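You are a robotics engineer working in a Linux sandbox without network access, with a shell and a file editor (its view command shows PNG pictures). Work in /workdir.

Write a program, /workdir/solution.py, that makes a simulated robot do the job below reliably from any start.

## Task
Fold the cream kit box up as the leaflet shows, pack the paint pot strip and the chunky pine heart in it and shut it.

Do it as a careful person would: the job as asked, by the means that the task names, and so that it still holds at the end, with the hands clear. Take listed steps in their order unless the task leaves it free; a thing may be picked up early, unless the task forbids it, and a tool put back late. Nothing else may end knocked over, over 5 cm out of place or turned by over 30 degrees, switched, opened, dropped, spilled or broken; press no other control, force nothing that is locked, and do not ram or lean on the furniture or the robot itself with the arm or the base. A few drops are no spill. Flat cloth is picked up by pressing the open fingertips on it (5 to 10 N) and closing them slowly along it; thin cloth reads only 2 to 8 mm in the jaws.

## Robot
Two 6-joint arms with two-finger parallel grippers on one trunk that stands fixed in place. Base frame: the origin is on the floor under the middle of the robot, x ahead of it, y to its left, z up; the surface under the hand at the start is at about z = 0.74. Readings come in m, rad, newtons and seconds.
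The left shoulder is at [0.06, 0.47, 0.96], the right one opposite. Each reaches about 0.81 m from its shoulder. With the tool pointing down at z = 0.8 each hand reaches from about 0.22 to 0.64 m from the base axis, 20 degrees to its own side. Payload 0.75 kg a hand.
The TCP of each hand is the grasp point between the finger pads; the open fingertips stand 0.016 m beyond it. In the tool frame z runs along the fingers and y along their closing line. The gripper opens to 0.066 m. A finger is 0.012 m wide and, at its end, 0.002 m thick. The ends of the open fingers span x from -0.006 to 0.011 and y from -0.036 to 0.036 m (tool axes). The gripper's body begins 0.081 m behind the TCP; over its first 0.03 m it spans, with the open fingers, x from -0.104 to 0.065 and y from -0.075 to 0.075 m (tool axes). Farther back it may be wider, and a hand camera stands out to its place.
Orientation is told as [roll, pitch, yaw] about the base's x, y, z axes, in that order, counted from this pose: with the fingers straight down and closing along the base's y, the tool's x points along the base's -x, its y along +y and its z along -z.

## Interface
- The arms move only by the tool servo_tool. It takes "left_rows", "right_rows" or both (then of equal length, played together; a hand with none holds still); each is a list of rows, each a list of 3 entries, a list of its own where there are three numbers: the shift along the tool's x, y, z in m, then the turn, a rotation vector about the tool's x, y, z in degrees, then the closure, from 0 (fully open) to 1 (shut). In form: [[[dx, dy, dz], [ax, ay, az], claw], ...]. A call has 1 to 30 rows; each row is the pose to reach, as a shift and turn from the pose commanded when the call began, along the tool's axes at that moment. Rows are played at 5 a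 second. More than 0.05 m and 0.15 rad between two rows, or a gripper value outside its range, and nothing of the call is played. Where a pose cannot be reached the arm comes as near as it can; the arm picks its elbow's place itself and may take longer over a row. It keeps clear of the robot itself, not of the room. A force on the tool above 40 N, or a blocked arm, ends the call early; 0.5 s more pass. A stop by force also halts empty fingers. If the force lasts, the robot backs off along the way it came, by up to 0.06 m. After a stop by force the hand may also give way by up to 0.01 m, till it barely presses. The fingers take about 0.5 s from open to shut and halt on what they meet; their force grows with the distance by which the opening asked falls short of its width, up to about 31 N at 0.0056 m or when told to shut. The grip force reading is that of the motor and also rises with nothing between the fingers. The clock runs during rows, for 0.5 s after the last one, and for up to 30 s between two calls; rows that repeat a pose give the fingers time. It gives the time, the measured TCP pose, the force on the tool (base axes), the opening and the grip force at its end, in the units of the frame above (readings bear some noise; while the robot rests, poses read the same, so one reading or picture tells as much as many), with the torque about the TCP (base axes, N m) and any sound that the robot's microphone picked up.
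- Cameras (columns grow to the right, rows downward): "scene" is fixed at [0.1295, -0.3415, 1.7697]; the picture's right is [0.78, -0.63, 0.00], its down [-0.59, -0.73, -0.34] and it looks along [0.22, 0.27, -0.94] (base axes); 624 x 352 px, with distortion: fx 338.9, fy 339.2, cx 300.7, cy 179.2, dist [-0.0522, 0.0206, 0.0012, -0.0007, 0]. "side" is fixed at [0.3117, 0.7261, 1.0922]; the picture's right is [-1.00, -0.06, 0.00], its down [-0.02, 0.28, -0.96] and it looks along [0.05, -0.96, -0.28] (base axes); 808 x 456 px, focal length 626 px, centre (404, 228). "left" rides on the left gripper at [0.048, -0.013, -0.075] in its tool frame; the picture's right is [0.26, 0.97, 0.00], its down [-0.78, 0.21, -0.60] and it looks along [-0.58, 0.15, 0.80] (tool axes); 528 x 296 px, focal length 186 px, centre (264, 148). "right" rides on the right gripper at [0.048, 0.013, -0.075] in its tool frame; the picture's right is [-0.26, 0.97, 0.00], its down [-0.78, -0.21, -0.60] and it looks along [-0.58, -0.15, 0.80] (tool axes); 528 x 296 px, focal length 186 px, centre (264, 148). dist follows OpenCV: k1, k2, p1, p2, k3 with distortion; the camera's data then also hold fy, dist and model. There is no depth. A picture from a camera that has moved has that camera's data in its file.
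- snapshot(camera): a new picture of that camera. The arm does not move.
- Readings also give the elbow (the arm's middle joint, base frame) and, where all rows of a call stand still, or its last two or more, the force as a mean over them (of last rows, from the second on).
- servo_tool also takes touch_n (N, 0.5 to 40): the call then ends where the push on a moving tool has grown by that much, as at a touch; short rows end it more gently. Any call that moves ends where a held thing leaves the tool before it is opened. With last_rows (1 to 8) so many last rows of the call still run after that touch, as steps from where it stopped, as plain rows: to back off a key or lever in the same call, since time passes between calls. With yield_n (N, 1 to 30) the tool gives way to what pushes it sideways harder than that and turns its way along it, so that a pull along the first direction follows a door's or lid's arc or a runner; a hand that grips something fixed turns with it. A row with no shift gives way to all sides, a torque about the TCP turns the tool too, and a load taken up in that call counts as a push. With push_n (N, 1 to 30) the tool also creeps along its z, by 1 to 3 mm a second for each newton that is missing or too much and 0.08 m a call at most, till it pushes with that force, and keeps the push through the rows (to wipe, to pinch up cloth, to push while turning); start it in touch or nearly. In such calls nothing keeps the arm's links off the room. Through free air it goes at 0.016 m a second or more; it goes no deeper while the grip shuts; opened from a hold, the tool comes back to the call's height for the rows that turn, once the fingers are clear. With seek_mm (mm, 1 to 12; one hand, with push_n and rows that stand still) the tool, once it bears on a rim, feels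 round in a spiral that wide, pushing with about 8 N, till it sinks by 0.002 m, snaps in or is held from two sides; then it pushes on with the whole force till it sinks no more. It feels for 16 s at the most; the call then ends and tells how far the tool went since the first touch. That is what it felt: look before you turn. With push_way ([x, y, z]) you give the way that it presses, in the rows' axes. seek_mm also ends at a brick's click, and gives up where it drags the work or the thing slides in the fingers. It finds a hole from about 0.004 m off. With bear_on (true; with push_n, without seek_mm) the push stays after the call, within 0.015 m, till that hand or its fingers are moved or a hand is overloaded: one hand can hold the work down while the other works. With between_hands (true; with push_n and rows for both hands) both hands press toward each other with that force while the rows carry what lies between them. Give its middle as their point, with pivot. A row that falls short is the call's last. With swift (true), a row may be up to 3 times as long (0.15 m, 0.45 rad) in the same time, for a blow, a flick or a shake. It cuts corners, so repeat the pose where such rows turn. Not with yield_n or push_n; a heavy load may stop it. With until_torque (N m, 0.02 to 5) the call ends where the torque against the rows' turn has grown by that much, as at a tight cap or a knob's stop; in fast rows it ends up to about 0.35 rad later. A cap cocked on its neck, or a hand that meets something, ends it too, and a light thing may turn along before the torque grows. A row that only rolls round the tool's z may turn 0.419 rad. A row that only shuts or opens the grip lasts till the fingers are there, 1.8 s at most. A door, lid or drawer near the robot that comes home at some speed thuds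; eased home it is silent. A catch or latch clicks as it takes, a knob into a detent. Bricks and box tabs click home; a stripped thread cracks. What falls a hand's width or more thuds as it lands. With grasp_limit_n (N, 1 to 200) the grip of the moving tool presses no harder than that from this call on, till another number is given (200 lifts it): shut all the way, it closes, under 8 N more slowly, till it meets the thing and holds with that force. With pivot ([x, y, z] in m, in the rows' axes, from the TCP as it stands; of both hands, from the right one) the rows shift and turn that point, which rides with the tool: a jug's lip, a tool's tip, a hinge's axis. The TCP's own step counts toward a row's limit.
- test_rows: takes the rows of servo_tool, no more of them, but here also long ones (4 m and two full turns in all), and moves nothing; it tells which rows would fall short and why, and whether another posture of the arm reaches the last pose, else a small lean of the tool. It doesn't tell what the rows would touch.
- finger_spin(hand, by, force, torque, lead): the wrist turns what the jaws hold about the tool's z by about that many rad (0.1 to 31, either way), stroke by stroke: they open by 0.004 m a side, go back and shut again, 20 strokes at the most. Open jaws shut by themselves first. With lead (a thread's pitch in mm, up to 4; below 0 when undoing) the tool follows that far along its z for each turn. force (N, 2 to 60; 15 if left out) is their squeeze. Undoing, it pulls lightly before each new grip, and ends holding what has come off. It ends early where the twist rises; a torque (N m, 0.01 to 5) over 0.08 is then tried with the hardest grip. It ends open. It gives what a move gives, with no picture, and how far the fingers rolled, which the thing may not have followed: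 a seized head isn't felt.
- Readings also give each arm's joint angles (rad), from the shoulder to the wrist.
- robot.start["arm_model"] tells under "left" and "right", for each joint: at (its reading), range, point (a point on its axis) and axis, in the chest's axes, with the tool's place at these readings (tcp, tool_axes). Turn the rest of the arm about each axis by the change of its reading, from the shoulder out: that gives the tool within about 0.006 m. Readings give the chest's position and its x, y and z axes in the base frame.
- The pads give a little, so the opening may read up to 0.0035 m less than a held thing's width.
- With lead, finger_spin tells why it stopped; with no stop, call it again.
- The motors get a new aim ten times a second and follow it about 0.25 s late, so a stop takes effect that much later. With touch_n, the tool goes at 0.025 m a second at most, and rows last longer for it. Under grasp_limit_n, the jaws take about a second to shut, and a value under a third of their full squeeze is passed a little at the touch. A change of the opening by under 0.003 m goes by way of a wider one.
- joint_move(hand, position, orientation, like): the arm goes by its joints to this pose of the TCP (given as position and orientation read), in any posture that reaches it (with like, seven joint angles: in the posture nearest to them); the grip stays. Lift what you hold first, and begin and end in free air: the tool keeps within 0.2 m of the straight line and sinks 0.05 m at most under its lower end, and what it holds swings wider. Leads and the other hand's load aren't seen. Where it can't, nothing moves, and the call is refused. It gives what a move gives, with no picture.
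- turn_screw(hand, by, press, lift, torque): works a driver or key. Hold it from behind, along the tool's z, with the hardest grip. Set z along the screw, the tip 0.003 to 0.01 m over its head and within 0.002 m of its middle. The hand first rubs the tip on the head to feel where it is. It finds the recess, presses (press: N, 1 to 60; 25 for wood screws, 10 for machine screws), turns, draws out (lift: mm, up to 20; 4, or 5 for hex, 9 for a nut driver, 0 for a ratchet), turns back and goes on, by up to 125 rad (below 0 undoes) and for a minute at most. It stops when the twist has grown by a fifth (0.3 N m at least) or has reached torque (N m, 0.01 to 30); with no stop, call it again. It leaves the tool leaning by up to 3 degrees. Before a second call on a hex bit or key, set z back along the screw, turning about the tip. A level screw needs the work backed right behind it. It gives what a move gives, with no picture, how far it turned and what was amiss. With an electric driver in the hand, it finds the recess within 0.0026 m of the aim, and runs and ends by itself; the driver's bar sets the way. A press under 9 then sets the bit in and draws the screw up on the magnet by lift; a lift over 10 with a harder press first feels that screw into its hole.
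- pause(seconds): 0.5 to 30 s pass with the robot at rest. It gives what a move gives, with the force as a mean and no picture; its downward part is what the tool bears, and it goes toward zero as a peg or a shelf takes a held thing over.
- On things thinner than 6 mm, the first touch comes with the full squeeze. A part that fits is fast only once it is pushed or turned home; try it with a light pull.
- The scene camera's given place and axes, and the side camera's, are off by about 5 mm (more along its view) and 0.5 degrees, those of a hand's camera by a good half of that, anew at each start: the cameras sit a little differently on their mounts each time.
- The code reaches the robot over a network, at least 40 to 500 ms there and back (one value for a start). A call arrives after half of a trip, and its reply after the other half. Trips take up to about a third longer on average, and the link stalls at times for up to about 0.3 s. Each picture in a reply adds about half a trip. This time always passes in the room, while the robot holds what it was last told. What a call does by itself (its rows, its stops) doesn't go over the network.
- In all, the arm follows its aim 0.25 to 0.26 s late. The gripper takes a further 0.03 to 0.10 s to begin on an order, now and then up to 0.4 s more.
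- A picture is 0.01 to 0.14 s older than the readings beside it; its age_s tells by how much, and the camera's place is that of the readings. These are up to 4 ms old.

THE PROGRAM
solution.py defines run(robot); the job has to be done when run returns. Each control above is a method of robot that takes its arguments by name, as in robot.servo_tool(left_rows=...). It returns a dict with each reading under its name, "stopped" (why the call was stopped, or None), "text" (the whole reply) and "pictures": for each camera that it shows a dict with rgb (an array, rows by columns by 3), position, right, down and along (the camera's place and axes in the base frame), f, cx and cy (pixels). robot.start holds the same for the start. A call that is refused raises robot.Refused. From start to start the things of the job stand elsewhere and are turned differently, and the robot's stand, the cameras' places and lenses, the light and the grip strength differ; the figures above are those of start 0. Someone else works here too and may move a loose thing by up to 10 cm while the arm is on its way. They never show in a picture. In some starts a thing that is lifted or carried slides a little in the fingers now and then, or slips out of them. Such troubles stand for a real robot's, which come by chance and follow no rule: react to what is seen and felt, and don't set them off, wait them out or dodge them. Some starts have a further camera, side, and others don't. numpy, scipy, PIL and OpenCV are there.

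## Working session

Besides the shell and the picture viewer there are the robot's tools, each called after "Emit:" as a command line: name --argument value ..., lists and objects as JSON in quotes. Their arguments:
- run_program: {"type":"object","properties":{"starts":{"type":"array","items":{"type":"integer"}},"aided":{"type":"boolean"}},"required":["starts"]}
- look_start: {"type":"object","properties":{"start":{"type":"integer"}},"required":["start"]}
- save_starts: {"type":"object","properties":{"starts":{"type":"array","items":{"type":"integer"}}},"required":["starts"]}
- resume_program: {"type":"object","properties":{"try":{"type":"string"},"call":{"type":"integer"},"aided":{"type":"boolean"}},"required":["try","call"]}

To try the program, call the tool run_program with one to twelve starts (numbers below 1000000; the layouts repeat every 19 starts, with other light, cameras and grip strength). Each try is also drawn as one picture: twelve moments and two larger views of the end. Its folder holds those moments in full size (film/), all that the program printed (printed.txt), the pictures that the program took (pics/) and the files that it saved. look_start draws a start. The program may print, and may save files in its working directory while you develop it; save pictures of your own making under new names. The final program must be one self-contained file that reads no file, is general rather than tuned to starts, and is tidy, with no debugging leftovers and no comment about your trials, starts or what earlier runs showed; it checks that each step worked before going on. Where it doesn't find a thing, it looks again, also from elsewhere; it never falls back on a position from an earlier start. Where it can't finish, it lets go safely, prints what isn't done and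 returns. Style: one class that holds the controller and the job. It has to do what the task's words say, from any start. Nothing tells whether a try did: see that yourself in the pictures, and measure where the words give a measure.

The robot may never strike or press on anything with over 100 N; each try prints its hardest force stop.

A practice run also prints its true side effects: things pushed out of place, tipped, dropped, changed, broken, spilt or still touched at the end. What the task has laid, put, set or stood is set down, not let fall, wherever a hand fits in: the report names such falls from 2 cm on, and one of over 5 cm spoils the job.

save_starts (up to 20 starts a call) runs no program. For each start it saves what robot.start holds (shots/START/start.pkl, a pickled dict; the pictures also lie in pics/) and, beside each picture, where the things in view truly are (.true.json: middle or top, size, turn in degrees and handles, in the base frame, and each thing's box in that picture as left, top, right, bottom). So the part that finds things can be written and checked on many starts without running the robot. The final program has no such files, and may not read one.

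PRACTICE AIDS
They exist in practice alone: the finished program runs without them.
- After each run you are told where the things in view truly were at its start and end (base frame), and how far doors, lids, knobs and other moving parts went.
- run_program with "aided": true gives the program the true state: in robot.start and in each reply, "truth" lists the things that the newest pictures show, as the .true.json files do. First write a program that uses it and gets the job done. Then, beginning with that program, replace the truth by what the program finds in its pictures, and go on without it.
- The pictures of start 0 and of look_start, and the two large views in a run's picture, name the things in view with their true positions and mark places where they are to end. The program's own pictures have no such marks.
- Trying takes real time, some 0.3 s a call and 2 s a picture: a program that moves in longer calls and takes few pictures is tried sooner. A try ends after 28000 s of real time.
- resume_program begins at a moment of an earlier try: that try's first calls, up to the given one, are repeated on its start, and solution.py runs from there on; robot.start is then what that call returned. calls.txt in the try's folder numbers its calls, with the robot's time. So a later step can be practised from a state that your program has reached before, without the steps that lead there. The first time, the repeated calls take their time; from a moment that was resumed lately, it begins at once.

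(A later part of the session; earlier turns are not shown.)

Emit:
run_program --starts '[136,119,120,121,122,123,124,125,126,128,129,133]'

```text
start 136: the program ran to its end; ended at 1252 s after 670 calls; force stops 0; side effects: none; picture: runs/096_start136/film.png
truly, at the start (base frame, m): cream kit box middle [0.311, -0.225, 0.741], turned 156.0 degrees; paint pot strip middle [0.315, 0.099, 0.752], turned -149.0 degrees; cream kit box inside top [0.31, -0.227, 0.742], turned 156.0 degrees; chunky pine heart middle [0.576, -0.069, 0.75], turned -84.0 degrees; cream kit box back wall middle [0.267, -0.323, 0.741], turned to -0.0 degrees (shut 90.0, open 0.0); cream kit box left back ear middle [0.361, -0.364, 0.741], turned to 0.0 degrees (shut 90.0, open 0.0); cream kit box inner wall middle [0.377, -0.075, 0.741], turned to -0.0 degrees (shut 90.0, open 0.0); cream kit box lid middle [0.226, -0.417, 0.741], turned to 0.0 degrees (shut 90.0, open 0.0); cream kit box left side middle [0.404, -0.267, 0.741], turned to -0.0 degrees (shut 90.0, open 0.0); cream kit box left lid wing middle [0.309, -0.458, 0.741], turned to 0.0 degrees (shut 90.0, open 0.0); cream kit box wall top middle [0.366, -0.101, 0.741], turned to -0.0 degrees (shut 90.0, open 0.0); cream kit box right back ear middle [0.174, -0.281, 0.741], turned to 0.0 degrees (shut 90.0, open 0.0); cream kit box right front ear middle [0.26, -0.086, 0.741], turned to -0.0 degrees (shut 90.0, open 0.0); cream kit box front wall middle [0.354, -0.127, 0.741], turned to -0.0 degrees (shut 90.0, open 0.0); cream kit box right lid wing middle [0.14, -0.383, 0.741], turned to 0.0 degrees (shut 90.0, open 0.0); cream kit box right side middle [0.217, -0.184, 0.741], turned to -0.0 degrees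 (shut 90.0, open 0.0)
truly, at the end (base frame, m): cream kit box middle [0.349, -0.025, 0.741], turned 178.0 degrees; paint pot strip middle [0.347, -0.054, 0.754], turned 176.0 degrees; cream kit box inside top [0.349, -0.026, 0.742], turned 178.0 degrees; chunky pine heart middle [0.342, 0.003, 0.752], turned -52.0 degrees; cream kit box back wall middle [0.346, -0.106, 0.768], turned to 87.7 degrees (shut 90.0, open 0.0); kit box leaflet middle [0.644, -0.439, 0.873], turned -73.0 degrees; cream kit box left back ear middle [0.394, -0.104, 0.768], turned to 89.5 degrees (shut 90.0, open 0.0); blue sock middle [0.549, 0.24, 0.744], its own corners (two of the hem, then the upper outer ends) [[0.408, 0.277, 0.745], [0.541, 0.174, 0.745], [0.701, 0.247, 0.746], [0.674, 0.297, 0.747]], the middle of its top edge [0.521, 0.245, 0.741], 100% lying open; cream kit box wall top middle [0.352, 0.053, 0.794], turned to 92.7 degrees (shut 90.0, open 0.0); cream kit box front wall middle [0.352, 0.056, 0.768], turned to 89.5 degrees (shut 90.0, open 0.0); cream kit box inner wall middle [0.352, 0.05, 0.768], turned to 86.5 degrees (shut 90.0, open 0.0); cream kit box lid flap middle [0.351, 0.046, 0.769], turned to 86.4 degrees (shut 90.0, open 0.0); cream kit box lid middle [0.349, -0.031, 0.792], turned to 93.4 degrees (shut 90.0, open 0.0); cream kit box left front ear middle [0.399, 0.052, 0.768], turned to 89.6 degrees (shut 90.0, open 0.0); blue sock middle [0.549, 0.145, 0.743], its own corners (two of the hem, then the upper outer ends) [[0.408, 0.183, 0.745], [0.541, 0.079, 0.745], [0.701, 0.152, 0.745], [0.674, 0.202, 0.747]], the middle of its top edge [0.521, 0.15, 0.741], 100% lying open; cream kit box right side middle [0.273, -0.022, 0.768], turned to 89.6 degrees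 (shut 90.0, open 0.0)
truly, parts that move: cream kit box back wall turns from 90 (shut) to 0 (open) degrees: -0 at the start, -2.3 to 88 on the way, 87.7 at the end; cream kit box left back ear turns from 90 (shut) to 0 (open) degrees: 0 at the start, -34.9 to 163.7 on the way, 89.5 at the end; cream kit box inner wall turns from 90 (shut) to 0 (open) degrees: -0 at the start, -0.2 to 143.6 on the way, 86.5 at the end; cream kit box lid turns from 90 (shut) to 0 (open) degrees: 0 at the start, -0.4 to 104.1 on the way, 93.4 at the end; cream kit box left side turns from 90 (shut) to 0 (open) degrees: -0 at the start, -0 to 150 on the way, 89.6 at the end; cream kit box left lid wing turns from 90 (shut) to 0 (open) degrees: 0 at the start, 0 to 157.1 on the way, 90.4 at the end; cream kit box wall top turns from 90 (shut) to 0 (open) degrees: -0 at the start, -0.7 to 95.5 on the way, 92.7 at the end; cream kit box right back ear turns from 90 (shut) to 0 (open) degrees: 0 at the start, -32.7 to 162.6 on the way, 89.5 at the end

start 119: the program ran to its end; ended at 1263 s after 655 calls; force stops 0; side effects: none; picture: runs/096_start119/film.png
truly, at the start (base frame, m): cream kit box middle [0.429, -0.069, 0.741], turned 171.0 degrees; paint pot strip middle [0.433, 0.204, 0.752], turned -4.0 degrees; cream kit box inside top [0.428, -0.07, 0.742], turned 171.0 degrees; chunky pine heart middle [0.299, 0.145, 0.75], turned -172.0 degrees; cream kit box right side middle [0.327, -0.053, 0.741], turned to -0.0 degrees (shut 90.0, open 0.0); cream kit box right back ear middle [0.311, -0.158, 0.741], turned to 0.0 degrees (shut 90.0, open 0.0); cream kit box back wall middle [0.412, -0.175, 0.741], turned to -0.0 degrees (shut 90.0, open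 0.0); cream kit box right front ear middle [0.344, 0.053, 0.741], turned to -0.0 degrees (shut 90.0, open 0.0); cream kit box right lid wing middle [0.304, -0.265, 0.741], turned to 0.0 degrees (shut 90.0, open 0.0); cream kit box front wall middle [0.445, 0.037, 0.741], turned to -0.0 degrees (shut 90.0, open 0.0); cream kit box lid middle [0.396, -0.276, 0.741], turned to 0.0 degrees (shut 90.0, open 0.0); cream kit box inner wall middle [0.454, 0.094, 0.741], turned to -0.0 degrees (shut 90.0, open 0.0); cream kit box left side middle [0.53, -0.085, 0.741], turned to -0.0 degrees (shut 90.0, open 0.0); cream kit box left back ear middle [0.513, -0.19, 0.741], turned to 0.0 degrees (shut 90.0, open 0.0); cream kit box wall top middle [0.45, 0.066, 0.741], turned to -0.0 degrees (shut 90.0, open 0.0); cream kit box left front ear middle [0.546, 0.021, 0.741], turned to -0.0 degrees (shut 90.0, open 0.0)
truly, at the end (base frame, m): cream kit box middle [0.346, -0.02, 0.741], turned 180.0 degrees; paint pot strip middle [0.344, -0.049, 0.754], turned 1.0 degrees; cream kit box inside top [0.346, -0.022, 0.742], turned 180.0 degrees; chunky pine heart middle [0.334, 0.002, 0.752], turned -135.0 degrees; cream kit box back wall middle [0.346, -0.102, 0.768], turned to 87.8 degrees (shut 90.0, open 0.0); cream kit box right back ear middle [0.299, -0.098, 0.767], turned to 89.5 degrees (shut 90.0, open 0.0); cream kit box left back ear middle [0.393, -0.099, 0.767], turned to 89.5 degrees (shut 90.0, open 0.0); cream kit box wall top middle [0.347, 0.058, 0.794], turned to 92.9 degrees (shut 90.0, open 0.0); cream kit box front wall middle [0.347, 0.06, 0.768], turned to 89.5 degrees (shut 90.0, open 0.0); cream kit box right front ear middle [0.301, 0.058, 0.767], turned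 to 89.6 degrees (shut 90.0, open 0.0); cream kit box inner wall middle [0.347, 0.054, 0.768], turned to 86.3 degrees (shut 90.0, open 0.0); cream kit box lid flap middle [0.347, 0.05, 0.767], turned to 85.7 degrees (shut 90.0, open 0.0); cream kit box left front ear middle [0.394, 0.057, 0.767], turned to 89.6 degrees (shut 90.0, open 0.0); cream kit box lid middle [0.346, -0.027, 0.791], turned to 94.1 degrees (shut 90.0, open 0.0); blue sock middle [0.649, 0.39, 0.744], its own corners (two of the hem, then the upper outer ends) [[0.508, 0.427, 0.745], [0.641, 0.324, 0.745], [0.801, 0.397, 0.746], [0.774, 0.447, 0.747]], the middle of its top edge [0.621, 0.395, 0.741], 100% lying open; cream kit box right lid wing middle [0.274, -0.023, 0.771], turned to 90.0 degrees (shut 90.0, open 0.0)
truly, parts that move: cream kit box right side turns from 90 (shut) to 0 (open) degrees: -0 at the start, -0 to 153.1 on the way, 91.2 at the end; cream kit box right back ear turns from 90 (shut) to 0 (open) degrees: 0 at the start, -48.4 to 162.3 on the way, 89.5 at the end; cream kit box back wall turns from 90 (shut) to 0 (open) degrees: -0 at the start, -3.7 to 89.2 on the way, 87.8 at the end; cream kit box right front ear turns from 90 (shut) to 0 (open) degrees: -0 at the start, -48.5 to 163.3 on the way, 89.6 at the end; cream kit box right lid wing turns from 90 (shut) to 0 (open) degrees: 0 at the start, 0 to 155.5 on the way, 90 at the end; cream kit box front wall turns from 90 (shut) to 0 (open) degrees: -0 at the start, -0.8 to 90.6 on the way, 89.5 at the end; cream kit box lid turns from 90 (shut) to 0 (open) degrees: 0 at the start, -0.7 to 104.7 on the way, 94.1 at the end; cream kit box inner wall turns from 90 (shut) to 0 (open) degrees: -0 at the start, -0.1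 to 147.3 on the way, 86.3 at the end

start 120: the program ran to its end; ended at 301 s after 171 calls; force stops 0; side effects: none; picture: runs/096_start120/film.png
truly, at the start (base frame, m): cream kit box middle [0.414, -0.297, 0.741], turned 161.0 degrees; paint pot strip middle [0.465, 0.059, 0.752], turned -176.0 degrees; cream kit box inside top [0.414, -0.298, 0.742], turned 161.0 degrees; chunky pine heart middle [0.332, 0.068, 0.75], turned 47.0 degrees; cream kit box right side middle [0.317, -0.264, 0.741], turned to -0.0 degrees (shut 90.0, open 0.0); cream kit box right back ear middle [0.283, -0.365, 0.741], turned to 0.0 degrees (shut 90.0, open 0.0); cream kit box back wall middle [0.38, -0.398, 0.741], turned to -0.0 degrees (shut 90.0, open 0.0); cream kit box right front ear middle [0.351, -0.163, 0.741], turned to -0.0 degrees (shut 90.0, open 0.0); cream kit box front wall middle [0.448, -0.195, 0.741], turned to -0.0 degrees (shut 90.0, open 0.0); cream kit box left side middle [0.511, -0.329, 0.741], turned to -0.0 degrees (shut 90.0, open 0.0); cream kit box wall top middle [0.457, -0.167, 0.741], turned to -0.0 degrees (shut 90.0, open 0.0); cream kit box left back ear middle [0.477, -0.43, 0.741], turned to 0.0 degrees (shut 90.0, open 0.0); cream kit box right lid wing middle [0.258, -0.469, 0.741], turned to 0.0 degrees (shut 90.0, open 0.0); cream kit box inner wall middle [0.466, -0.14, 0.741], turned to -0.0 degrees (shut 90.0, open 0.0); cream kit box lid middle [0.347, -0.495, 0.741], turned to 0.0 degrees (shut 90.0, open 0.0); cream kit box left front ear middle [0.545, -0.228, 0.741], turned to -0.0 degrees (shut 90.0, open 0.0)
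truly, at the end (base frame, m): cream kit box middle [0.414, -0.297, 0.741], turned 161.0 degrees; paint pot strip middle [0.465, 0.059, 0.752], turned -176.0 degrees; cream kit box inside top [0.414, -0.298, 0.742], turned 161.0 degrees; chunky pine heart middle [0.332, 0.068, 0.75], turned 47.0 degrees; cream kit box right back ear middle [0.283, -0.365, 0.741], turned to 0.0 degrees (shut 90.0, open 0.0); cream kit box back wall middle [0.38, -0.398, 0.741], turned to -0.0 degrees (shut 90.0, open 0.0); cream kit box right lid wing middle [0.258, -0.469, 0.741], turned to 0.0 degrees (shut 90.0, open 0.0); cream kit box lid middle [0.347, -0.495, 0.741], turned to 0.0 degrees (shut 90.0, open 0.0); cream kit box right side middle [0.317, -0.264, 0.741], turned to -0.0 degrees (shut 90.0, open 0.0); cream kit box left back ear middle [0.477, -0.43, 0.741], turned to 0.0 degrees (shut 90.0, open 0.0); cream kit box left lid wing middle [0.434, -0.528, 0.741], turned to 0.0 degrees (shut 90.0, open 0.0); cream kit box lid flap middle [0.316, -0.588, 0.741], turned to 0.0 degrees (shut 90.0, open 0.0); cream kit box left side middle [0.511, -0.329, 0.741], turned to -0.0 degrees (shut 90.0, open 0.0); cream kit box right front ear middle [0.351, -0.163, 0.741], turned to -0.0 degrees (shut 90.0, open 0.0); cream kit box front wall middle [0.448, -0.195, 0.741], turned to -0.0 degrees (shut 90.0, open 0.0); cream kit box wall top middle [0.457, -0.167, 0.741], turned to -0.0 degrees (shut 90.0, open 0.0)
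truly, parts that move: cream kit box right side turns from 90 (shut) to 0 (open) degrees: -0 at the start, -0 to -0 on the way, -0 at the end; cream kit box right back ear turns from 90 (shut) to 0 (open) degrees: 0 at the start, 0 to 0 on the way, 0 at the end; cream kit box back wall turns from 90 (shut) to 0 (open) degrees: -0 at the start, -0 to -0 on the way, -0 at the end; cream kit box right front ear turns from 90 (shut) to 0 (open) degrees: -0 at the start, -0 to -0 on the way, -0 at the end; cream kit box front wall turns from 90 (shut) to 0 (open) degrees: -0 at the start, -0 to -0 on the way, -0 at the end; cream kit box left side turns from 90 (shut) to 0 (open) degrees: -0 at the start, -0 to -0 on the way, -0 at the end; cream kit box wall top turns from 90 (shut) to 0 (open) degrees: -0 at the start, -0 to -0 on the way, -0 at the end; cream kit box left back ear turns from 90 (shut) to 0 (open) degrees: 0 at the start, 0 to 0 on the way, 0 at the end
Not done, because the looks at the blank don't agree: finding the box; clearing the work place; laying the box out; folding the sides up; folding the ears in; rolling the front wall over; folding the lid, its wings and its flap; packing the strip and the heart; shutting the lid

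start 121: the program ran to its end; ended at 1483 s after 641 calls; force stops 0; side effects: none; picture: runs/096_start121/film.png
truly, at the start (base frame, m): cream kit box middle [0.417, -0.063, 0.741], turned -165.0 degrees; paint pot strip middle [0.696, 0.164, 0.752], turned -79.0 degrees; cream kit box inside top [0.417, -0.065, 0.742], turned -165.0 degrees; chunky pine heart middle [0.308, 0.175, 0.75], turned -155.0 degrees; cream kit box right side middle [0.318, -0.09, 0.741], turned to -0.0 degrees (shut 90.0, open 0.0); cream kit box right back ear middle [0.346, -0.193, 0.741], turned to 0.0 degrees (shut 90.0, open 0.0); cream kit box back wall middle [0.445, -0.166, 0.741], turned to -0.0 degrees (shut 90.0, open 0.0); cream kit box right front ear middle [0.29, 0.013, 0.741], turned to -0.0 degrees (shut 90.0, open 0.0); cream kit box front wall middle [0.389, 0.04, 0.741], turned to -0.0 degrees (shut 90.0, open 0.0); cream kit box right lid wing middle [0.383, -0.293, 0.741], turned to 0.0 degrees (shut 90.0, open 0.0); cream kit box wall top middle [0.381, 0.068, 0.741], turned to -0.0 degrees (shut 90.0, open 0.0); cream kit box left side middle [0.516, -0.036, 0.741], turned to -0.0 degrees (shut 90.0, open 0.0); cream kit box lid middle [0.472, -0.265, 0.741], turned to 0.0 degrees (shut 90.0, open 0.0); cream kit box inner wall middle [0.373, 0.096, 0.741], turned to -0.0 degrees (shut 90.0, open 0.0); cream kit box left back ear middle [0.543, -0.139, 0.741], turned to 0.0 degrees (shut 90.0, open 0.0); cream kit box left front ear middle [0.487, 0.067, 0.741], turned to -0.0 degrees (shut 90.0, open 0.0)
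truly, at the end (base frame, m): cream kit box middle [0.338, -0.019, 0.741], turned -179.0 degrees; paint pot strip middle [0.339, -0.049, 0.754], turned 179.0 degrees; cream kit box inside top [0.338, -0.021, 0.742], turned -179.0 degrees; chunky pine heart middle [0.33, 0.007, 0.752], turned -131.0 degrees; cream kit box back wall middle [0.34, -0.101, 0.768], turned to 87.7 degrees (shut 90.0, open 0.0); cream kit box right back ear middle [0.292, -0.098, 0.767], turned to 89.5 degrees (shut 90.0, open 0.0); cream kit box left back ear middle [0.388, -0.096, 0.768], turned to 89.5 degrees (shut 90.0, open 0.0); cream kit box wall top middle [0.337, 0.059, 0.794], turned to 93.0 degrees (shut 90.0, open 0.0); cream kit box front wall middle [0.337, 0.062, 0.768], turned to 89.5 degrees (shut 90.0, open 0.0); cream kit box right front ear middle [0.29, 0.058, 0.767], turned to 89.6 degrees (shut 90.0, open 0.0); cream kit box inner wall middle [0.337, 0.055, 0.768], turned to 86.3 degrees (shut 90.0, open 0.0); cream kit box lid flap middle [0.337, 0.051, 0.769], turned to 86.6 degrees (shut 90.0, open 0.0); cream kit box left front ear middle [0.384, 0.06, 0.768], turned to 89.6 degrees (shut 90.0, open 0.0); cream kit box lid middle [0.338, -0.026, 0.792], turned to 93.2 degrees (shut 90.0, open 0.0); cream kit box right lid wing middle [0.266, -0.024, 0.772], turned to 90.1 degrees (shut 90.0, open 0.0); blue sock middle [0.649, 0.39, 0.744], its own corners (two of the hem, then the upper outer ends) [[0.508, 0.427, 0.745], [0.641, 0.324, 0.745], [0.801, 0.397, 0.746], [0.774, 0.447, 0.747]], the middle of its top edge [0.621, 0.395, 0.741], 100% lying open
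truly, parts that move: cream kit box right side turns from 90 (shut) to 0 (open) degrees: -0 at the start, -0 to 153 on the way, 89.8 at the end; cream kit box right back ear turns from 90 (shut) to 0 (open) degrees: 0 at the start, -47.9 to 161.9 on the way, 89.5 at the end; cream kit box back wall turns from 90 (shut) to 0 (open) degrees: -0 at the start, -5 to 87.9 on the way, 87.7 at the end; cream kit box right front ear turns from 90 (shut) to 0 (open) degrees: -0 at the start, -48 to 162.8 on the way, 89.6 at the end; cream kit box front wall turns from 90 (shut) to 0 (open) degrees: -0 at the start, -0.9 to 90.5 on the way, 89.5 at the end; cream kit box right lid wing turns from 90 (shut) to 0 (open) degrees: 0 at the start, -0.6 to 154.8 on the way, 90.1 at the end; cream kit box wall top turns from 90 (shut) to 0 (open) degrees: -0 at the start, -0.8 to 95.8 on the way, 93 at the end; cream kit box left side turns from 90 (shut) to 0 (open) degrees: -0 at the start, -0 to 142.3 on the way, 89.5 at the end

start 122: the program ran to its end; ended at 1174 s after 619 calls; force stops 0; side effects: none; picture: runs/096_start122/film.png
truly, at the start (base frame, m): cream kit box middle [0.416, -0.164, 0.741], turned 164.0 degrees; paint pot strip middle [0.528, 0.185, 0.752], turned 98.0 degrees; cream kit box inside top [0.416, -0.166, 0.742], turned 164.0 degrees; chunky pine heart middle [0.292, 0.105, 0.75], turned 92.0 degrees; cream kit box right side middle [0.317, -0.136, 0.741], turned to -0.0 degrees (shut 90.0, open 0.0); cream kit box back wall middle [0.387, -0.267, 0.741], turned to -0.0 degrees (shut 90.0, open 0.0); cream kit box right back ear middle [0.289, -0.239, 0.741], turned to 0.0 degrees (shut 90.0, open 0.0); cream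 kit box left side middle [0.515, -0.192, 0.741], turned to -0.0 degrees (shut 90.0, open 0.0); cream kit box front wall middle [0.445, -0.061, 0.741], turned to -0.0 degrees (shut 90.0, open 0.0); cream kit box right front ear middle [0.346, -0.034, 0.741], turned to -0.0 degrees (shut 90.0, open 0.0); cream kit box left back ear middle [0.486, -0.294, 0.741], turned to 0.0 degrees (shut 90.0, open 0.0); cream kit box wall top middle [0.453, -0.033, 0.741], turned to -0.0 degrees (shut 90.0, open 0.0); cream kit box lid middle [0.359, -0.366, 0.741], turned to 0.0 degrees (shut 90.0, open 0.0); cream kit box right lid wing middle [0.269, -0.344, 0.741], turned to 0.0 degrees (shut 90.0, open 0.0); cream kit box left front ear middle [0.543, -0.089, 0.741], turned to -0.0 degrees (shut 90.0, open 0.0); cream kit box inner wall middle [0.461, -0.006, 0.741], turned to -0.0 degrees (shut 90.0, open 0.0)
truly, at the end (base frame, m): cream kit box middle [0.348, -0.026, 0.741], turned 178.0 degrees; paint pot strip middle [0.341, -0.055, 0.754], turned 0.0 degrees; cream kit box inside top [0.348, -0.027, 0.742], turned 178.0 degrees; cream kit box back wall middle [0.345, -0.107, 0.768], turned to 87.7 degrees (shut 90.0, open 0.0); cream kit box left back ear middle [0.393, -0.105, 0.768], turned to 89.5 degrees (shut 90.0, open 0.0); blue sock middle [0.599, 0.44, 0.744], its own corners (two of the hem, then the upper outer ends) [[0.458, 0.477, 0.745], [0.591, 0.374, 0.745], [0.751, 0.447, 0.746], [0.724, 0.497, 0.747]], the middle of its top edge [0.571, 0.445, 0.741], 100% lying open; blue sock middle [0.599, 0.345, 0.744], its own corners (two of the hem, then the upper outer ends) [[0.458, 0.382, 0.745], [0.591, 0.279, 0.745], [0.751, 0.352, 0.746], [0.724, 0.402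, 0.747]], the middle of its top edge [0.571, 0.35, 0.741], 100% lying open; cream kit box wall top middle [0.351, 0.052, 0.794], turned to 92.6 degrees (shut 90.0, open 0.0); cream kit box right front ear middle [0.304, 0.054, 0.767], turned to 89.6 degrees (shut 90.0, open 0.0); cream kit box front wall middle [0.351, 0.055, 0.768], turned to 89.5 degrees (shut 90.0, open 0.0); cream kit box inner wall middle [0.351, 0.049, 0.768], turned to 86.7 degrees (shut 90.0, open 0.0); cream kit box lid flap middle [0.351, 0.045, 0.767], turned to 85.7 degrees (shut 90.0, open 0.0); cream kit box lid middle [0.348, -0.032, 0.791], turned to 94.1 degrees (shut 90.0, open 0.0); cream kit box left front ear middle [0.398, 0.05, 0.768], turned to 89.6 degrees (shut 90.0, open 0.0); tea towel middle [0.607, -0.6, 0.761], its own corners [[0.72, -0.511, 0.754], [0.717, -0.597, 0.75], [0.511, -0.693, 0.741], [0.638, -0.559, 0.786]], 21% lying open; cream kit box right lid wing middle [0.275, -0.027, 0.771], turned to 88.3 degrees (shut 90.0, open 0.0)
truly, parts that move: cream kit box right side turns from 90 (shut) to 0 (open) degrees: -0 at the start, -0 to 151.8 on the way, 90.2 at the end; cream kit box back wall turns from 90 (shut) to 0 (open) degrees: -0 at the start, -4.4 to 87.7 on the way, 87.7 at the end; cream kit box right back ear turns from 90 (shut) to 0 (open) degrees: 0 at the start, -43.2 to 161.9 on the way, 89.5 at the end; cream kit box left side turns from 90 (shut) to 0 (open) degrees: -0 at the start, -0 to 150.9 on the way, 89.6 at the end; cream kit box front wall turns from 90 (shut) to 0 (open) degrees: -0 at the start, -0.3 to 90.5 on the way, 89.5 at the end; cream kit box right front ear turns from 90 (shut) to 0 (open) degrees: -0 at the start, -43.2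 to 162 on the way, 89.6 at the end; cream kit box left back ear turns from 90 (shut) to 0 (open) degrees: 0 at the start, -31.5 to 162.5 on the way, 89.5 at the end; cream kit box wall top turns from 90 (shut) to 0 (open) degrees: -0 at the start, -0.6 to 95.4 on the way, 92.6 at the end

start 123: the program ran to its end; ended at 1373 s after 621 calls; force stops 0; side effects: none; picture: runs/096_start123/film.png
truly, at the start (base frame, m): cream kit box middle [0.316, -0.032, 0.741], turned 169.0 degrees; paint pot strip middle [0.411, 0.262, 0.752], turned -72.0 degrees; cream kit box inside top [0.316, -0.033, 0.742], turned 169.0 degrees; chunky pine heart middle [0.313, 0.252, 0.75], turned 165.0 degrees; cream kit box left side middle [0.417, -0.051, 0.741], turned to -0.0 degrees (shut 90.0, open 0.0); cream kit box back wall middle [0.296, -0.137, 0.741], turned to -0.0 degrees (shut 90.0, open 0.0); cream kit box front wall middle [0.336, 0.073, 0.741], turned to -0.0 degrees (shut 90.0, open 0.0); cream kit box left back ear middle [0.397, -0.156, 0.741], turned to 0.0 degrees (shut 90.0, open 0.0); cream kit box left front ear middle [0.437, 0.054, 0.741], turned to -0.0 degrees (shut 90.0, open 0.0); cream kit box right side middle [0.215, -0.013, 0.741], turned to -0.0 degrees (shut 90.0, open 0.0); cream kit box wall top middle [0.341, 0.102, 0.741], turned to -0.0 degrees (shut 90.0, open 0.0); cream kit box inner wall middle [0.347, 0.13, 0.741], turned to 0.0 degrees (shut 90.0, open 0.0); cream kit box right back ear middle [0.196, -0.118, 0.741], turned to 0.0 degrees (shut 90.0, open 0.0); cream kit box right front ear middle [0.235, 0.092, 0.741], turned to -0.0 degrees (shut 90.0, open 0.0); cream kit box lid middle [0.277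, -0.238, 0.741], turned to 0.0 degrees (shut 90.0, open 0.0); cream kit box left lid wing middle [0.368, -0.258, 0.741], turned to 0.0 degrees (shut 90.0, open 0.0)
truly, at the end (base frame, m): cream kit box middle [0.345, -0.011, 0.741], turned 178.0 degrees; paint pot strip middle [0.337, -0.04, 0.754], turned -1.0 degrees; cream kit box inside top [0.345, -0.012, 0.742], turned 178.0 degrees; chunky pine heart middle [0.336, 0.01, 0.752], turned -131.0 degrees; blue sock middle [0.549, 0.44, 0.744], its own corners (two of the hem, then the upper outer ends) [[0.408, 0.478, 0.745], [0.541, 0.375, 0.745], [0.701, 0.447, 0.746], [0.674, 0.498, 0.747]], the middle of its top edge [0.52, 0.445, 0.741], 100% lying open; blue sock middle [0.549, 0.345, 0.744], its own corners (two of the hem, then the upper outer ends) [[0.408, 0.383, 0.745], [0.541, 0.28, 0.745], [0.701, 0.352, 0.746], [0.674, 0.403, 0.747]], the middle of its top edge [0.521, 0.35, 0.741], 100% lying open; cream kit box back wall middle [0.343, -0.093, 0.768], turned to 87.7 degrees (shut 90.0, open 0.0); cream kit box left back ear middle [0.391, -0.09, 0.768], turned to 89.5 degrees (shut 90.0, open 0.0); cream kit box wall top middle [0.347, 0.067, 0.794], turned to 92.6 degrees (shut 90.0, open 0.0); tea towel middle [0.557, -0.6, 0.761], its own corners [[0.671, -0.511, 0.754], [0.668, -0.597, 0.75], [0.461, -0.692, 0.741], [0.588, -0.559, 0.786]], 21% lying open; cream kit box front wall middle [0.347, 0.07, 0.768], turned to 89.5 degrees (shut 90.0, open 0.0); kit box leaflet middle [0.659, -0.244, 0.873], turned -84.0 degrees; cream kit box inner wall middle [0.347, 0.064, 0.768], turned to 86.7 degrees (shut 90.0, open 0.0); cream kit box lid flap middle [0.347, 0.06, 0.768], turned to 86.0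 degrees (shut 90.0, open 0.0); cream kit box left front ear middle [0.395, 0.066, 0.768], turned to 89.6 degrees (shut 90.0, open 0.0); cream kit box lid middle [0.345, -0.017, 0.792], turned to 93.8 degrees (shut 90.0, open 0.0)
truly, parts that move: cream kit box left side turns from 90 (shut) to 0 (open) degrees: -0 at the start, -0 to 149.8 on the way, 89.5 at the end; cream kit box back wall turns from 90 (shut) to 0 (open) degrees: -0 at the start, -3 to 89.1 on the way, 87.7 at the end; cream kit box front wall turns from 90 (shut) to 0 (open) degrees: -0 at the start, -0.2 to 90.5 on the way, 89.5 at the end; cream kit box left back ear turns from 90 (shut) to 0 (open) degrees: 0 at the start, -27.2 to 164.1 on the way, 89.5 at the end; cream kit box left front ear turns from 90 (shut) to 0 (open) degrees: -0 at the start, -26.8 to 161 on the way, 89.6 at the end; cream kit box right side turns from 90 (shut) to 0 (open) degrees: -0 at the start, -0 to 150.8 on the way, 90 at the end; cream kit box wall top turns from 90 (shut) to 0 (open) degrees: -0 at the start, -0.9 to 95.4 on the way, 92.6 at the end; cream kit box inner wall turns from 90 (shut) to 0 (open) degrees: 0 at the start, -0.1 to 147.8 on the way, 86.7 at the end

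start 124: the program ran to its end; ended at 1220 s after 582 calls; force stops 0; side effects: none; picture: runs/096_start124/film.png
truly, at the start (base frame, m): cream kit box middle [0.382, -0.011, 0.741], turned -172.0 degrees; paint pot strip middle [0.355, 0.302, 0.752], turned -98.0 degrees; cream kit box inside top [0.382, -0.012, 0.742], turned -172.0 degrees; chunky pine heart middle [0.459, 0.251, 0.75], turned 147.0 degrees; cream kit box right side middle [0.28, -0.025, 0.741], turned to -0.0 degrees (shut 90.0, open 0.0); cream kit box back wall middle [0.397, -0.117, 0.741], turned to -0.0 degrees (shut 90.0, open 0.0); cream kit box right back ear middle [0.295, -0.13, 0.741], turned to 0.0 degrees (shut 90.0, open 0.0); cream kit box front wall middle [0.367, 0.095, 0.741], turned to -0.0 degrees (shut 90.0, open 0.0); cream kit box left side middle [0.484, 0.003, 0.741], turned to -0.0 degrees (shut 90.0, open 0.0); cream kit box right front ear middle [0.266, 0.081, 0.741], turned to -0.0 degrees (shut 90.0, open 0.0); cream kit box left back ear middle [0.498, -0.102, 0.741], turned to 0.0 degrees (shut 90.0, open 0.0); cream kit box wall top middle [0.363, 0.124, 0.741], turned to -0.0 degrees (shut 90.0, open 0.0); cream kit box lid middle [0.411, -0.218, 0.741], turned to 0.0 degrees (shut 90.0, open 0.0); cream kit box right lid wing middle [0.319, -0.234, 0.741], turned to 0.0 degrees (shut 90.0, open 0.0); cream kit box left front ear middle [0.469, 0.109, 0.741], turned to -0.0 degrees (shut 90.0, open 0.0); cream kit box inner wall middle [0.359, 0.153, 0.741], turned to -0.0 degrees (shut 90.0, open 0.0)
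truly, at the end (base frame, m): cream kit box middle [0.345, -0.017, 0.741], turned 178.0 degrees; paint pot strip middle [0.341, -0.047, 0.754], turned 178.0 degrees; cream kit box inside top [0.345, -0.019, 0.742], turned 178.0 degrees; chunky pine heart middle [0.339, 0.006, 0.752], turned -136.0 degrees; blue sock middle [0.549, 0.44, 0.744], its own corners (two of the hem, then the upper outer ends) [[0.408, 0.478, 0.745], [0.541, 0.375, 0.745], [0.701, 0.447, 0.746], [0.674, 0.498, 0.747]], the middle of its top edge [0.52, 0.445, 0.741], 100% lying open; blue sock middle [0.549, 0.345, 0.744], its own corners (two of the hem, then the upper outer ends) [[0.408, 0.383, 0.745], [0.541, 0.28, 0.745], [0.701, 0.352, 0.746], [0.674, 0.403, 0.747]], the middle of its top edge [0.521, 0.35, 0.741], 100% lying open; cream kit box back wall middle [0.342, -0.099, 0.768], turned to 87.7 degrees (shut 90.0, open 0.0); cream kit box right back ear middle [0.295, -0.093, 0.767], turned to 89.5 degrees (shut 90.0, open 0.0); cream kit box left back ear middle [0.39, -0.097, 0.768], turned to 89.5 degrees (shut 90.0, open 0.0); cream kit box wall top middle [0.348, 0.061, 0.794], turned to 93.0 degrees (shut 90.0, open 0.0); tea towel middle [0.557, -0.6, 0.761], its own corners [[0.671, -0.511, 0.754], [0.668, -0.597, 0.75], [0.461, -0.692, 0.741], [0.588, -0.559, 0.786]], 21% lying open; cream kit box right front ear middle [0.301, 0.062, 0.767], turned to 89.6 degrees (shut 90.0, open 0.0); cream kit box front wall middle [0.348, 0.064, 0.768], turned to 89.5 degrees (shut 90.0, open 0.0); cream kit box inner wall middle [0.348, 0.058, 0.768], turned to 86.3 degrees (shut 90.0, open 0.0); cream kit box lid flap middle [0.348, 0.054, 0.769], turned to 86.4 degrees (shut 90.0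, open 0.0); cream kit box left front ear middle [0.395, 0.059, 0.768], turned to 89.6 degrees (shut 90.0, open 0.0)
truly, parts that move: cream kit box right side turns from 90 (shut) to 0 (open) degrees: -0 at the start, -0 to 152.2 on the way, 90.4 at the end; cream kit box back wall turns from 90 (shut) to 0 (open) degrees: -0 at the start, -4.9 to 89.1 on the way, 87.7 at the end; cream kit box right back ear turns from 90 (shut) to 0 (open) degrees: 0 at the start, -44.3 to 162 on the way, 89.5 at the end; cream kit box front wall turns from 90 (shut) to 0 (open) degrees: -0 at the start, -0.2 to 90.5 on the way, 89.5 at the end; cream kit box left side turns from 90 (shut) to 0 (open) degrees: -0 at the start, -0 to 149.1 on the way, 89.7 at the end; cream kit box right front ear turns from 90 (shut) to 0 (open) degrees: -0 at the start, -44.4 to 162.6 on the way, 89.6 at the end; cream kit box left back ear turns from 90 (shut) to 0 (open) degrees: 0 at the start, -25.3 to 163.5 on the way, 89.5 at the end; cream kit box wall top turns from 90 (shut) to 0 (open) degrees: -0 at the start, -0.9 to 96.4 on the way, 93 at the end

start 125: the program ran to its end; ended at 1437 s after 824 calls; force stops 0; side effects: none; picture: runs/096_start125/film.png
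truly, at the start (base frame, m): cream kit box middle [0.401, -0.31, 0.741], turned -149.0 degrees; paint pot strip middle [0.445, 0.194, 0.752], turned 11.0 degrees; cream kit box inside top [0.402, -0.311, 0.742], turned -149.0 degrees; chunky pine heart middle [0.421, 0.01, 0.75], turned -87.0 degrees; cream kit box right side middle [0.313, -0.362, 0.741], turned to -0.0 degrees (shut 90.0, open 0.0); cream kit box front wall middle [0.346, -0.218, 0.741], turned to -0.0 degrees (shut 90.0, open 0.0); cream kit box right front ear middle [0.258, -0.271, 0.741], turned to -0.0 degrees (shut 90.0, open 0.0); cream kit box wall top middle [0.331, -0.193, 0.741], turned to -0.0 degrees (shut 90.0, open 0.0); cream kit box back wall middle [0.456, -0.402, 0.741], turned to -0.0 degrees (shut 90.0, open 0.0); cream kit box left side middle [0.489, -0.257, 0.741], turned to -0.0 degrees (shut 90.0, open 0.0); cream kit box inner wall middle [0.316, -0.168, 0.741], turned to -0.0 degrees (shut 90.0, open 0.0); cream kit box right back ear middle [0.368, -0.454, 0.741], turned to 0.0 degrees (shut 90.0, open 0.0); cream kit box left front ear middle [0.434, -0.165, 0.741], turned to -0.0 degrees (shut 90.0, open 0.0); cream kit box left back ear middle [0.543, -0.349, 0.741], turned to 0.0 degrees (shut 90.0, open 0.0); cream kit box lid middle [0.508, -0.49, 0.741], turned to 0.0 degrees (shut 90.0, open 0.0); cream kit box right lid wing middle [0.431, -0.54, 0.741], turned to 0.0 degrees (shut 90.0, open 0.0)
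truly, at the end (base frame, m): cream kit box middle [0.356, -0.024, 0.741], turned 179.0 degrees; paint pot strip middle [0.352, -0.051, 0.754], turned 178.0 degrees; cream kit box inside top [0.356, -0.025, 0.742], turned 179.0 degrees; chunky pine heart middle [0.521, 0.065, 0.765], turned -97.0 degrees; cream kit box lid flap middle [0.35, -0.247, 0.89], turned to 56.9 degrees (shut 90.0, open 0.0); cream kit box right lid wing middle [0.279, -0.189, 0.826], turned to 90.5 degrees (shut 90.0, open 0.0); cream kit box lid middle [0.351, -0.205, 0.811], turned to 38.4 degrees (shut 90.0, open 0.0); cream kit box left lid wing middle [0.423, -0.193, 0.826], turned to 90.8 degrees (shut 90.0, open 0.0); cream kit box back wall middle [0.353, -0.13, 0.747], turned to 11.8 degrees (shut 90.0, open 0.0); cream kit box right back ear middle [0.306, -0.1, 0.767], turned to 90.0 degrees (shut 90.0, open 0.0); cream kit box left back ear middle [0.401, -0.102, 0.768], turned to 90.9 degrees (shut 90.0, open 0.0); cream kit box wall top middle [0.358, 0.054, 0.794], turned to 93.8 degrees (shut 90.0, open 0.0); cream kit box front wall middle [0.358, 0.057, 0.768], turned to 89.5 degrees (shut 90.0, open 0.0); cream kit box inner wall middle [0.358, 0.051, 0.767], turned to 85.4 degrees (shut 90.0, open 0.0); cream kit box left front ear middle [0.405, 0.053, 0.768], turned to 89.6 degrees (shut 90.0, open 0.0); cream kit box right side middle [0.28, -0.022, 0.768], turned to 90.2 degrees (shut 90.0, open 0.0)
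truly, parts that move: cream kit box right side turns from 90 (shut) to 0 (open) degrees: -0 at the start, -0 to 151.4 on the way, 90.2 at the end; cream kit box front wall turns from 90 (shut) to 0 (open) degrees: -0 at the start, -0.2 to 90.5 on the way, 89.5 at the end; cream kit box right front ear turns from 90 (shut) to 0 (open) degrees: -0 at the start, -41.7 to 161.7 on the way, 89.6 at the end; cream kit box wall top turns from 90 (shut) to 0 (open) degrees: -0 at the start, -0 to 95.7 on the way, 93.8 at the end; cream kit box back wall turns from 90 (shut) to 0 (open) degrees: -0 at the start, -1.9 to 74.8 on the way, 11.8 at the end; cream kit box left side turns from 90 (shut) to 0 (open) degrees: -0 at the start, -0 to 150.5 on the way, 89.7 at the end; cream kit box inner wall turns from 90 (shut) to 0 (open) degrees: -0 at the start, -0.1 to 140.9 on the way, 85.4 at the end; cream kit box right back ear turns from 90 (shut) to 0 (open) degrees: 0 at the start, -41.6 to 162.4 on the way, 90 at the end
Not done, because a place is out of the left arm's reach: packing the strip and the heart; shutting the lid

start 126: the program ran to its end; ended at 1213 s after 662 calls; force stops 0; side effects: none; picture: runs/096_start126/film.png
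truly, at the start (base frame, m): cream kit box middle [0.353, -0.227, 0.741], turned 156.0 degrees; paint pot strip middle [0.442, 0.055, 0.752], turned -139.0 degrees; cream kit box inside top [0.352, -0.228, 0.742], turned 156.0 degrees; chunky pine heart middle [0.336, 0.029, 0.75], turned -120.0 degrees; cream kit box left back ear middle [0.402, -0.366, 0.741], turned to 0.0 degrees (shut 90.0, open 0.0); cream kit box left side middle [0.446, -0.269, 0.741], turned to -0.0 degrees (shut 90.0, open 0.0); cream kit box back wall middle [0.309, -0.324, 0.741], turned to -0.0 degrees (shut 90.0, open 0.0); kit box leaflet middle [0.626, -0.232, 0.873], turned -102.0 degrees; cream kit box left lid wing middle [0.35, -0.459, 0.741], turned to 0.0 degrees (shut 90.0, open 0.0); cream kit box lid middle [0.267, -0.418, 0.741], turned to 0.0 degrees (shut 90.0, open 0.0); cream kit box left front ear middle [0.49, -0.172, 0.741], turned to -0.0 degrees (shut 90.0, open 0.0); cream kit box right back ear middle [0.216, -0.282, 0.741], turned to 0.0 degrees (shut 90.0, open 0.0); cream kit box front wall middle [0.397, -0.129, 0.741], turned to -0.0 degrees (shut 90.0, open 0.0); cream kit box right side middle [0.259, -0.185, 0.741], turned to -0.0 degrees (shut 90.0, open 0.0); cream kit box wall top middle [0.409, -0.103, 0.741], turned to -0.0 degrees (shut 90.0, open 0.0); cream kit box right lid wing middle [0.181, -0.383, 0.741], turned to 0.0 degrees (shut 90.0, open 0.0)
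truly, at the end (base frame, m): cream kit box middle [0.35, -0.016, 0.741], turned 178.0 degrees; paint pot strip middle [0.344, -0.045, 0.754], turned -3.0 degrees; cream kit box inside top [0.35, -0.018, 0.742], turned 178.0 degrees; chunky pine heart middle [0.342, 0.017, 0.752], turned -47.0 degrees; blue sock middle [0.549, 0.29, 0.744], its own corners (two of the hem, then the upper outer ends) [[0.408, 0.327, 0.745], [0.541, 0.224, 0.745], [0.701, 0.297, 0.746], [0.674, 0.347, 0.747]], the middle of its top edge [0.521, 0.295, 0.741], 100% lying open; cream kit box back wall middle [0.347, -0.098, 0.768], turned to 87.7 degrees (shut 90.0, open 0.0); cream kit box right back ear middle [0.299, -0.092, 0.768], turned to 89.5 degrees (shut 90.0, open 0.0); cream kit box left back ear middle [0.395, -0.096, 0.768], turned to 89.5 degrees (shut 90.0, open 0.0); kit box leaflet middle [0.626, -0.232, 0.873], turned -102.0 degrees; cream kit box wall top middle [0.353, 0.062, 0.794], turned to 91.5 degrees (shut 90.0, open 0.0); cream kit box right front ear middle [0.305, 0.063, 0.768], turned to 89.6 degrees (shut 90.0, open 0.0); cream kit box front wall middle [0.353, 0.065, 0.768], turned to 89.5 degrees (shut 90.0, open 0.0); blue sock middle [0.549, 0.195, 0.743], its own corners (two of the hem, then the upper outer ends) [[0.408, 0.232, 0.744], [0.542, 0.129, 0.745], [0.701, 0.202, 0.745], [0.674, 0.252, 0.747]], the middle of its top edge [0.521, 0.2, 0.741], 100% lying open; cream kit box inner wall middle [0.353, 0.058, 0.768], turned to 87.7 degrees (shut 90.0, open 0.0); cream kit box lid flap middle [0.352, 0.054, 0.77], turned to 86.8 degrees (shut 90.0, open 0.0); cream kit box left front ear middle [0.4, 0.06, 0.768], turned to 89.6 degrees (shut 90.0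, open 0.0)
truly, parts that move: cream kit box left back ear turns from 90 (shut) to 0 (open) degrees: 0 at the start, -28.4 to 163.6 on the way, 89.5 at the end; cream kit box left side turns from 90 (shut) to 0 (open) degrees: -0 at the start, -0 to 148.5 on the way, 89.4 at the end; cream kit box back wall turns from 90 (shut) to 0 (open) degrees: -0 at the start, -4.5 to 88.1 on the way, 87.7 at the end; cream kit box left lid wing turns from 90 (shut) to 0 (open) degrees: 0 at the start, 0 to 154.8 on the way, 88.4 at the end; cream kit box lid turns from 90 (shut) to 0 (open) degrees: 0 at the start, -0.4 to 105.7 on the way, 93 at the end; cream kit box left front ear turns from 90 (shut) to 0 (open) degrees: -0 at the start, -28.5 to 159.7 on the way, 89.6 at the end; cream kit box right back ear turns from 90 (shut) to 0 (open) degrees: 0 at the start, -27.7 to 161.5 on the way, 89.5 at the end; cream kit box front wall turns from 90 (shut) to 0 (open) degrees: -0 at the start, -0.2 to 90.5 on the way, 89.5 at the end

start 128: the program ran to its end; ended at 1185 s after 627 calls; force stops 0; side effects: none; picture: runs/096_start128/film.png
truly, at the start (base frame, m): cream kit box middle [0.372, -0.208, 0.741], turned 177.0 degrees; paint pot strip middle [0.385, 0.052, 0.752], turned 177.0 degrees; cream kit box inside top [0.372, -0.209, 0.742], turned 177.0 degrees; chunky pine heart middle [0.31, 0.168, 0.75], turned 14.0 degrees; cream kit box left side middle [0.475, -0.213, 0.741], turned to -0.0 degrees (shut 90.0, open 0.0); cream kit box back wall middle [0.367, -0.315, 0.741], turned to -0.0 degrees (shut 90.0, open 0.0); cream kit box front wall middle [0.378, -0.101, 0.741], turned to -0.0 degrees (shut 90.0, open 0.0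); cream kit box right side middle [0.27, -0.203, 0.741], turned to -0.0 degrees (shut 90.0, open 0.0); cream kit box left back ear middle [0.469, -0.319, 0.741], turned to 0.0 degrees (shut 90.0, open 0.0); cream kit box left front ear middle [0.48, -0.106, 0.741], turned to -0.0 degrees (shut 90.0, open 0.0); cream kit box wall top middle [0.379, -0.072, 0.741], turned to -0.0 degrees (shut 90.0, open 0.0); cream kit box inner wall middle [0.38, -0.043, 0.741], turned to -0.0 degrees (shut 90.0, open 0.0); cream kit box right back ear middle [0.265, -0.309, 0.741], turned to 0.0 degrees (shut 90.0, open 0.0); cream kit box right front ear middle [0.275, -0.096, 0.741], turned to -0.0 degrees (shut 90.0, open 0.0); cream kit box lid middle [0.362, -0.417, 0.741], turned to 0.0 degrees (shut 90.0, open 0.0); cream kit box left lid wing middle [0.454, -0.425, 0.741], turned to 0.0 degrees (shut 90.0, open 0.0)
truly, at the end (base frame, m): cream kit box middle [0.351, -0.016, 0.741], turned 178.0 degrees; paint pot strip middle [0.345, -0.045, 0.754], turned -4.0 degrees; cream kit box inside top [0.351, -0.017, 0.742], turned 178.0 degrees; chunky pine heart middle [0.344, 0.005, 0.752], turned -137.0 degrees; blue sock middle [0.549, 0.39, 0.744], its own corners (two of the hem, then the upper outer ends) [[0.408, 0.427, 0.745], [0.541, 0.324, 0.745], [0.701, 0.397, 0.746], [0.674, 0.447, 0.747]], the middle of its top edge [0.521, 0.395, 0.741], 100% lying open; cream kit box back wall middle [0.347, -0.097, 0.768], turned to 87.7 degrees (shut 90.0, open 0.0); blue sock middle [0.549, 0.295, 0.744], its own corners (two of the hem, then the upper outer ends) [[0.408, 0.332, 0.745], [0.541, 0.229, 0.745], [0.701, 0.302, 0.746], [0.674, 0.352, 0.747]], the middle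 of its top edge [0.521, 0.3, 0.741], 100% lying open; cream kit box right back ear middle [0.3, -0.091, 0.768], turned to 89.5 degrees (shut 90.0, open 0.0); cream kit box left back ear middle [0.395, -0.095, 0.768], turned to 89.5 degrees (shut 90.0, open 0.0); cream kit box wall top middle [0.354, 0.062, 0.794], turned to 92.5 degrees (shut 90.0, open 0.0); cream kit box right front ear middle [0.307, 0.064, 0.768], turned to 89.6 degrees (shut 90.0, open 0.0); cream kit box front wall middle [0.354, 0.065, 0.768], turned to 89.5 degrees (shut 90.0, open 0.0); cream kit box inner wall middle [0.354, 0.059, 0.768], turned to 86.8 degrees (shut 90.0, open 0.0); cream kit box lid flap middle [0.354, 0.055, 0.769], turned to 86.5 degrees (shut 90.0, open 0.0); cream kit box left front ear middle [0.401, 0.06, 0.768], turned to 89.6 degrees (shut 90.0, open 0.0); cream kit box lid middle [0.351, -0.022, 0.792], turned to 93.4 degrees (shut 90.0, open 0.0)
truly, parts that move: cream kit box left side turns from 90 (shut) to 0 (open) degrees: -0 at the start, -0 to 148.7 on the way, 89.5 at the end; cream kit box back wall turns from 90 (shut) to 0 (open) degrees: -0 at the start, -6.6 to 87.7 on the way, 87.7 at the end; cream kit box front wall turns from 90 (shut) to 0 (open) degrees: -0 at the start, -0.2 to 90.5 on the way, 89.5 at the end; cream kit box right side turns from 90 (shut) to 0 (open) degrees: -0 at the start, -0 to 151.6 on the way, 89.6 at the end; cream kit box left back ear turns from 90 (shut) to 0 (open) degrees: 0 at the start, -28.9 to 163.7 on the way, 89.5 at the end; cream kit box left front ear turns from 90 (shut) to 0 (open) degrees: -0 at the start, -28.9 to 160.8 on the way, 89.6 at the end; cream kit box wall top turns from 90 (shut) to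 0 (open) degrees: -0 at the start, -0.4 to 94.6 on the way, 92.5 at the end; cream kit box inner wall turns from 90 (shut) to 0 (open) degrees: -0 at the start, -0 to 146.1 on the way, 86.8 at the end

start 129: the program ran to its end; ended at 1135 s after 607 calls; force stops 0; side effects: none; picture: runs/096_start129/film.png
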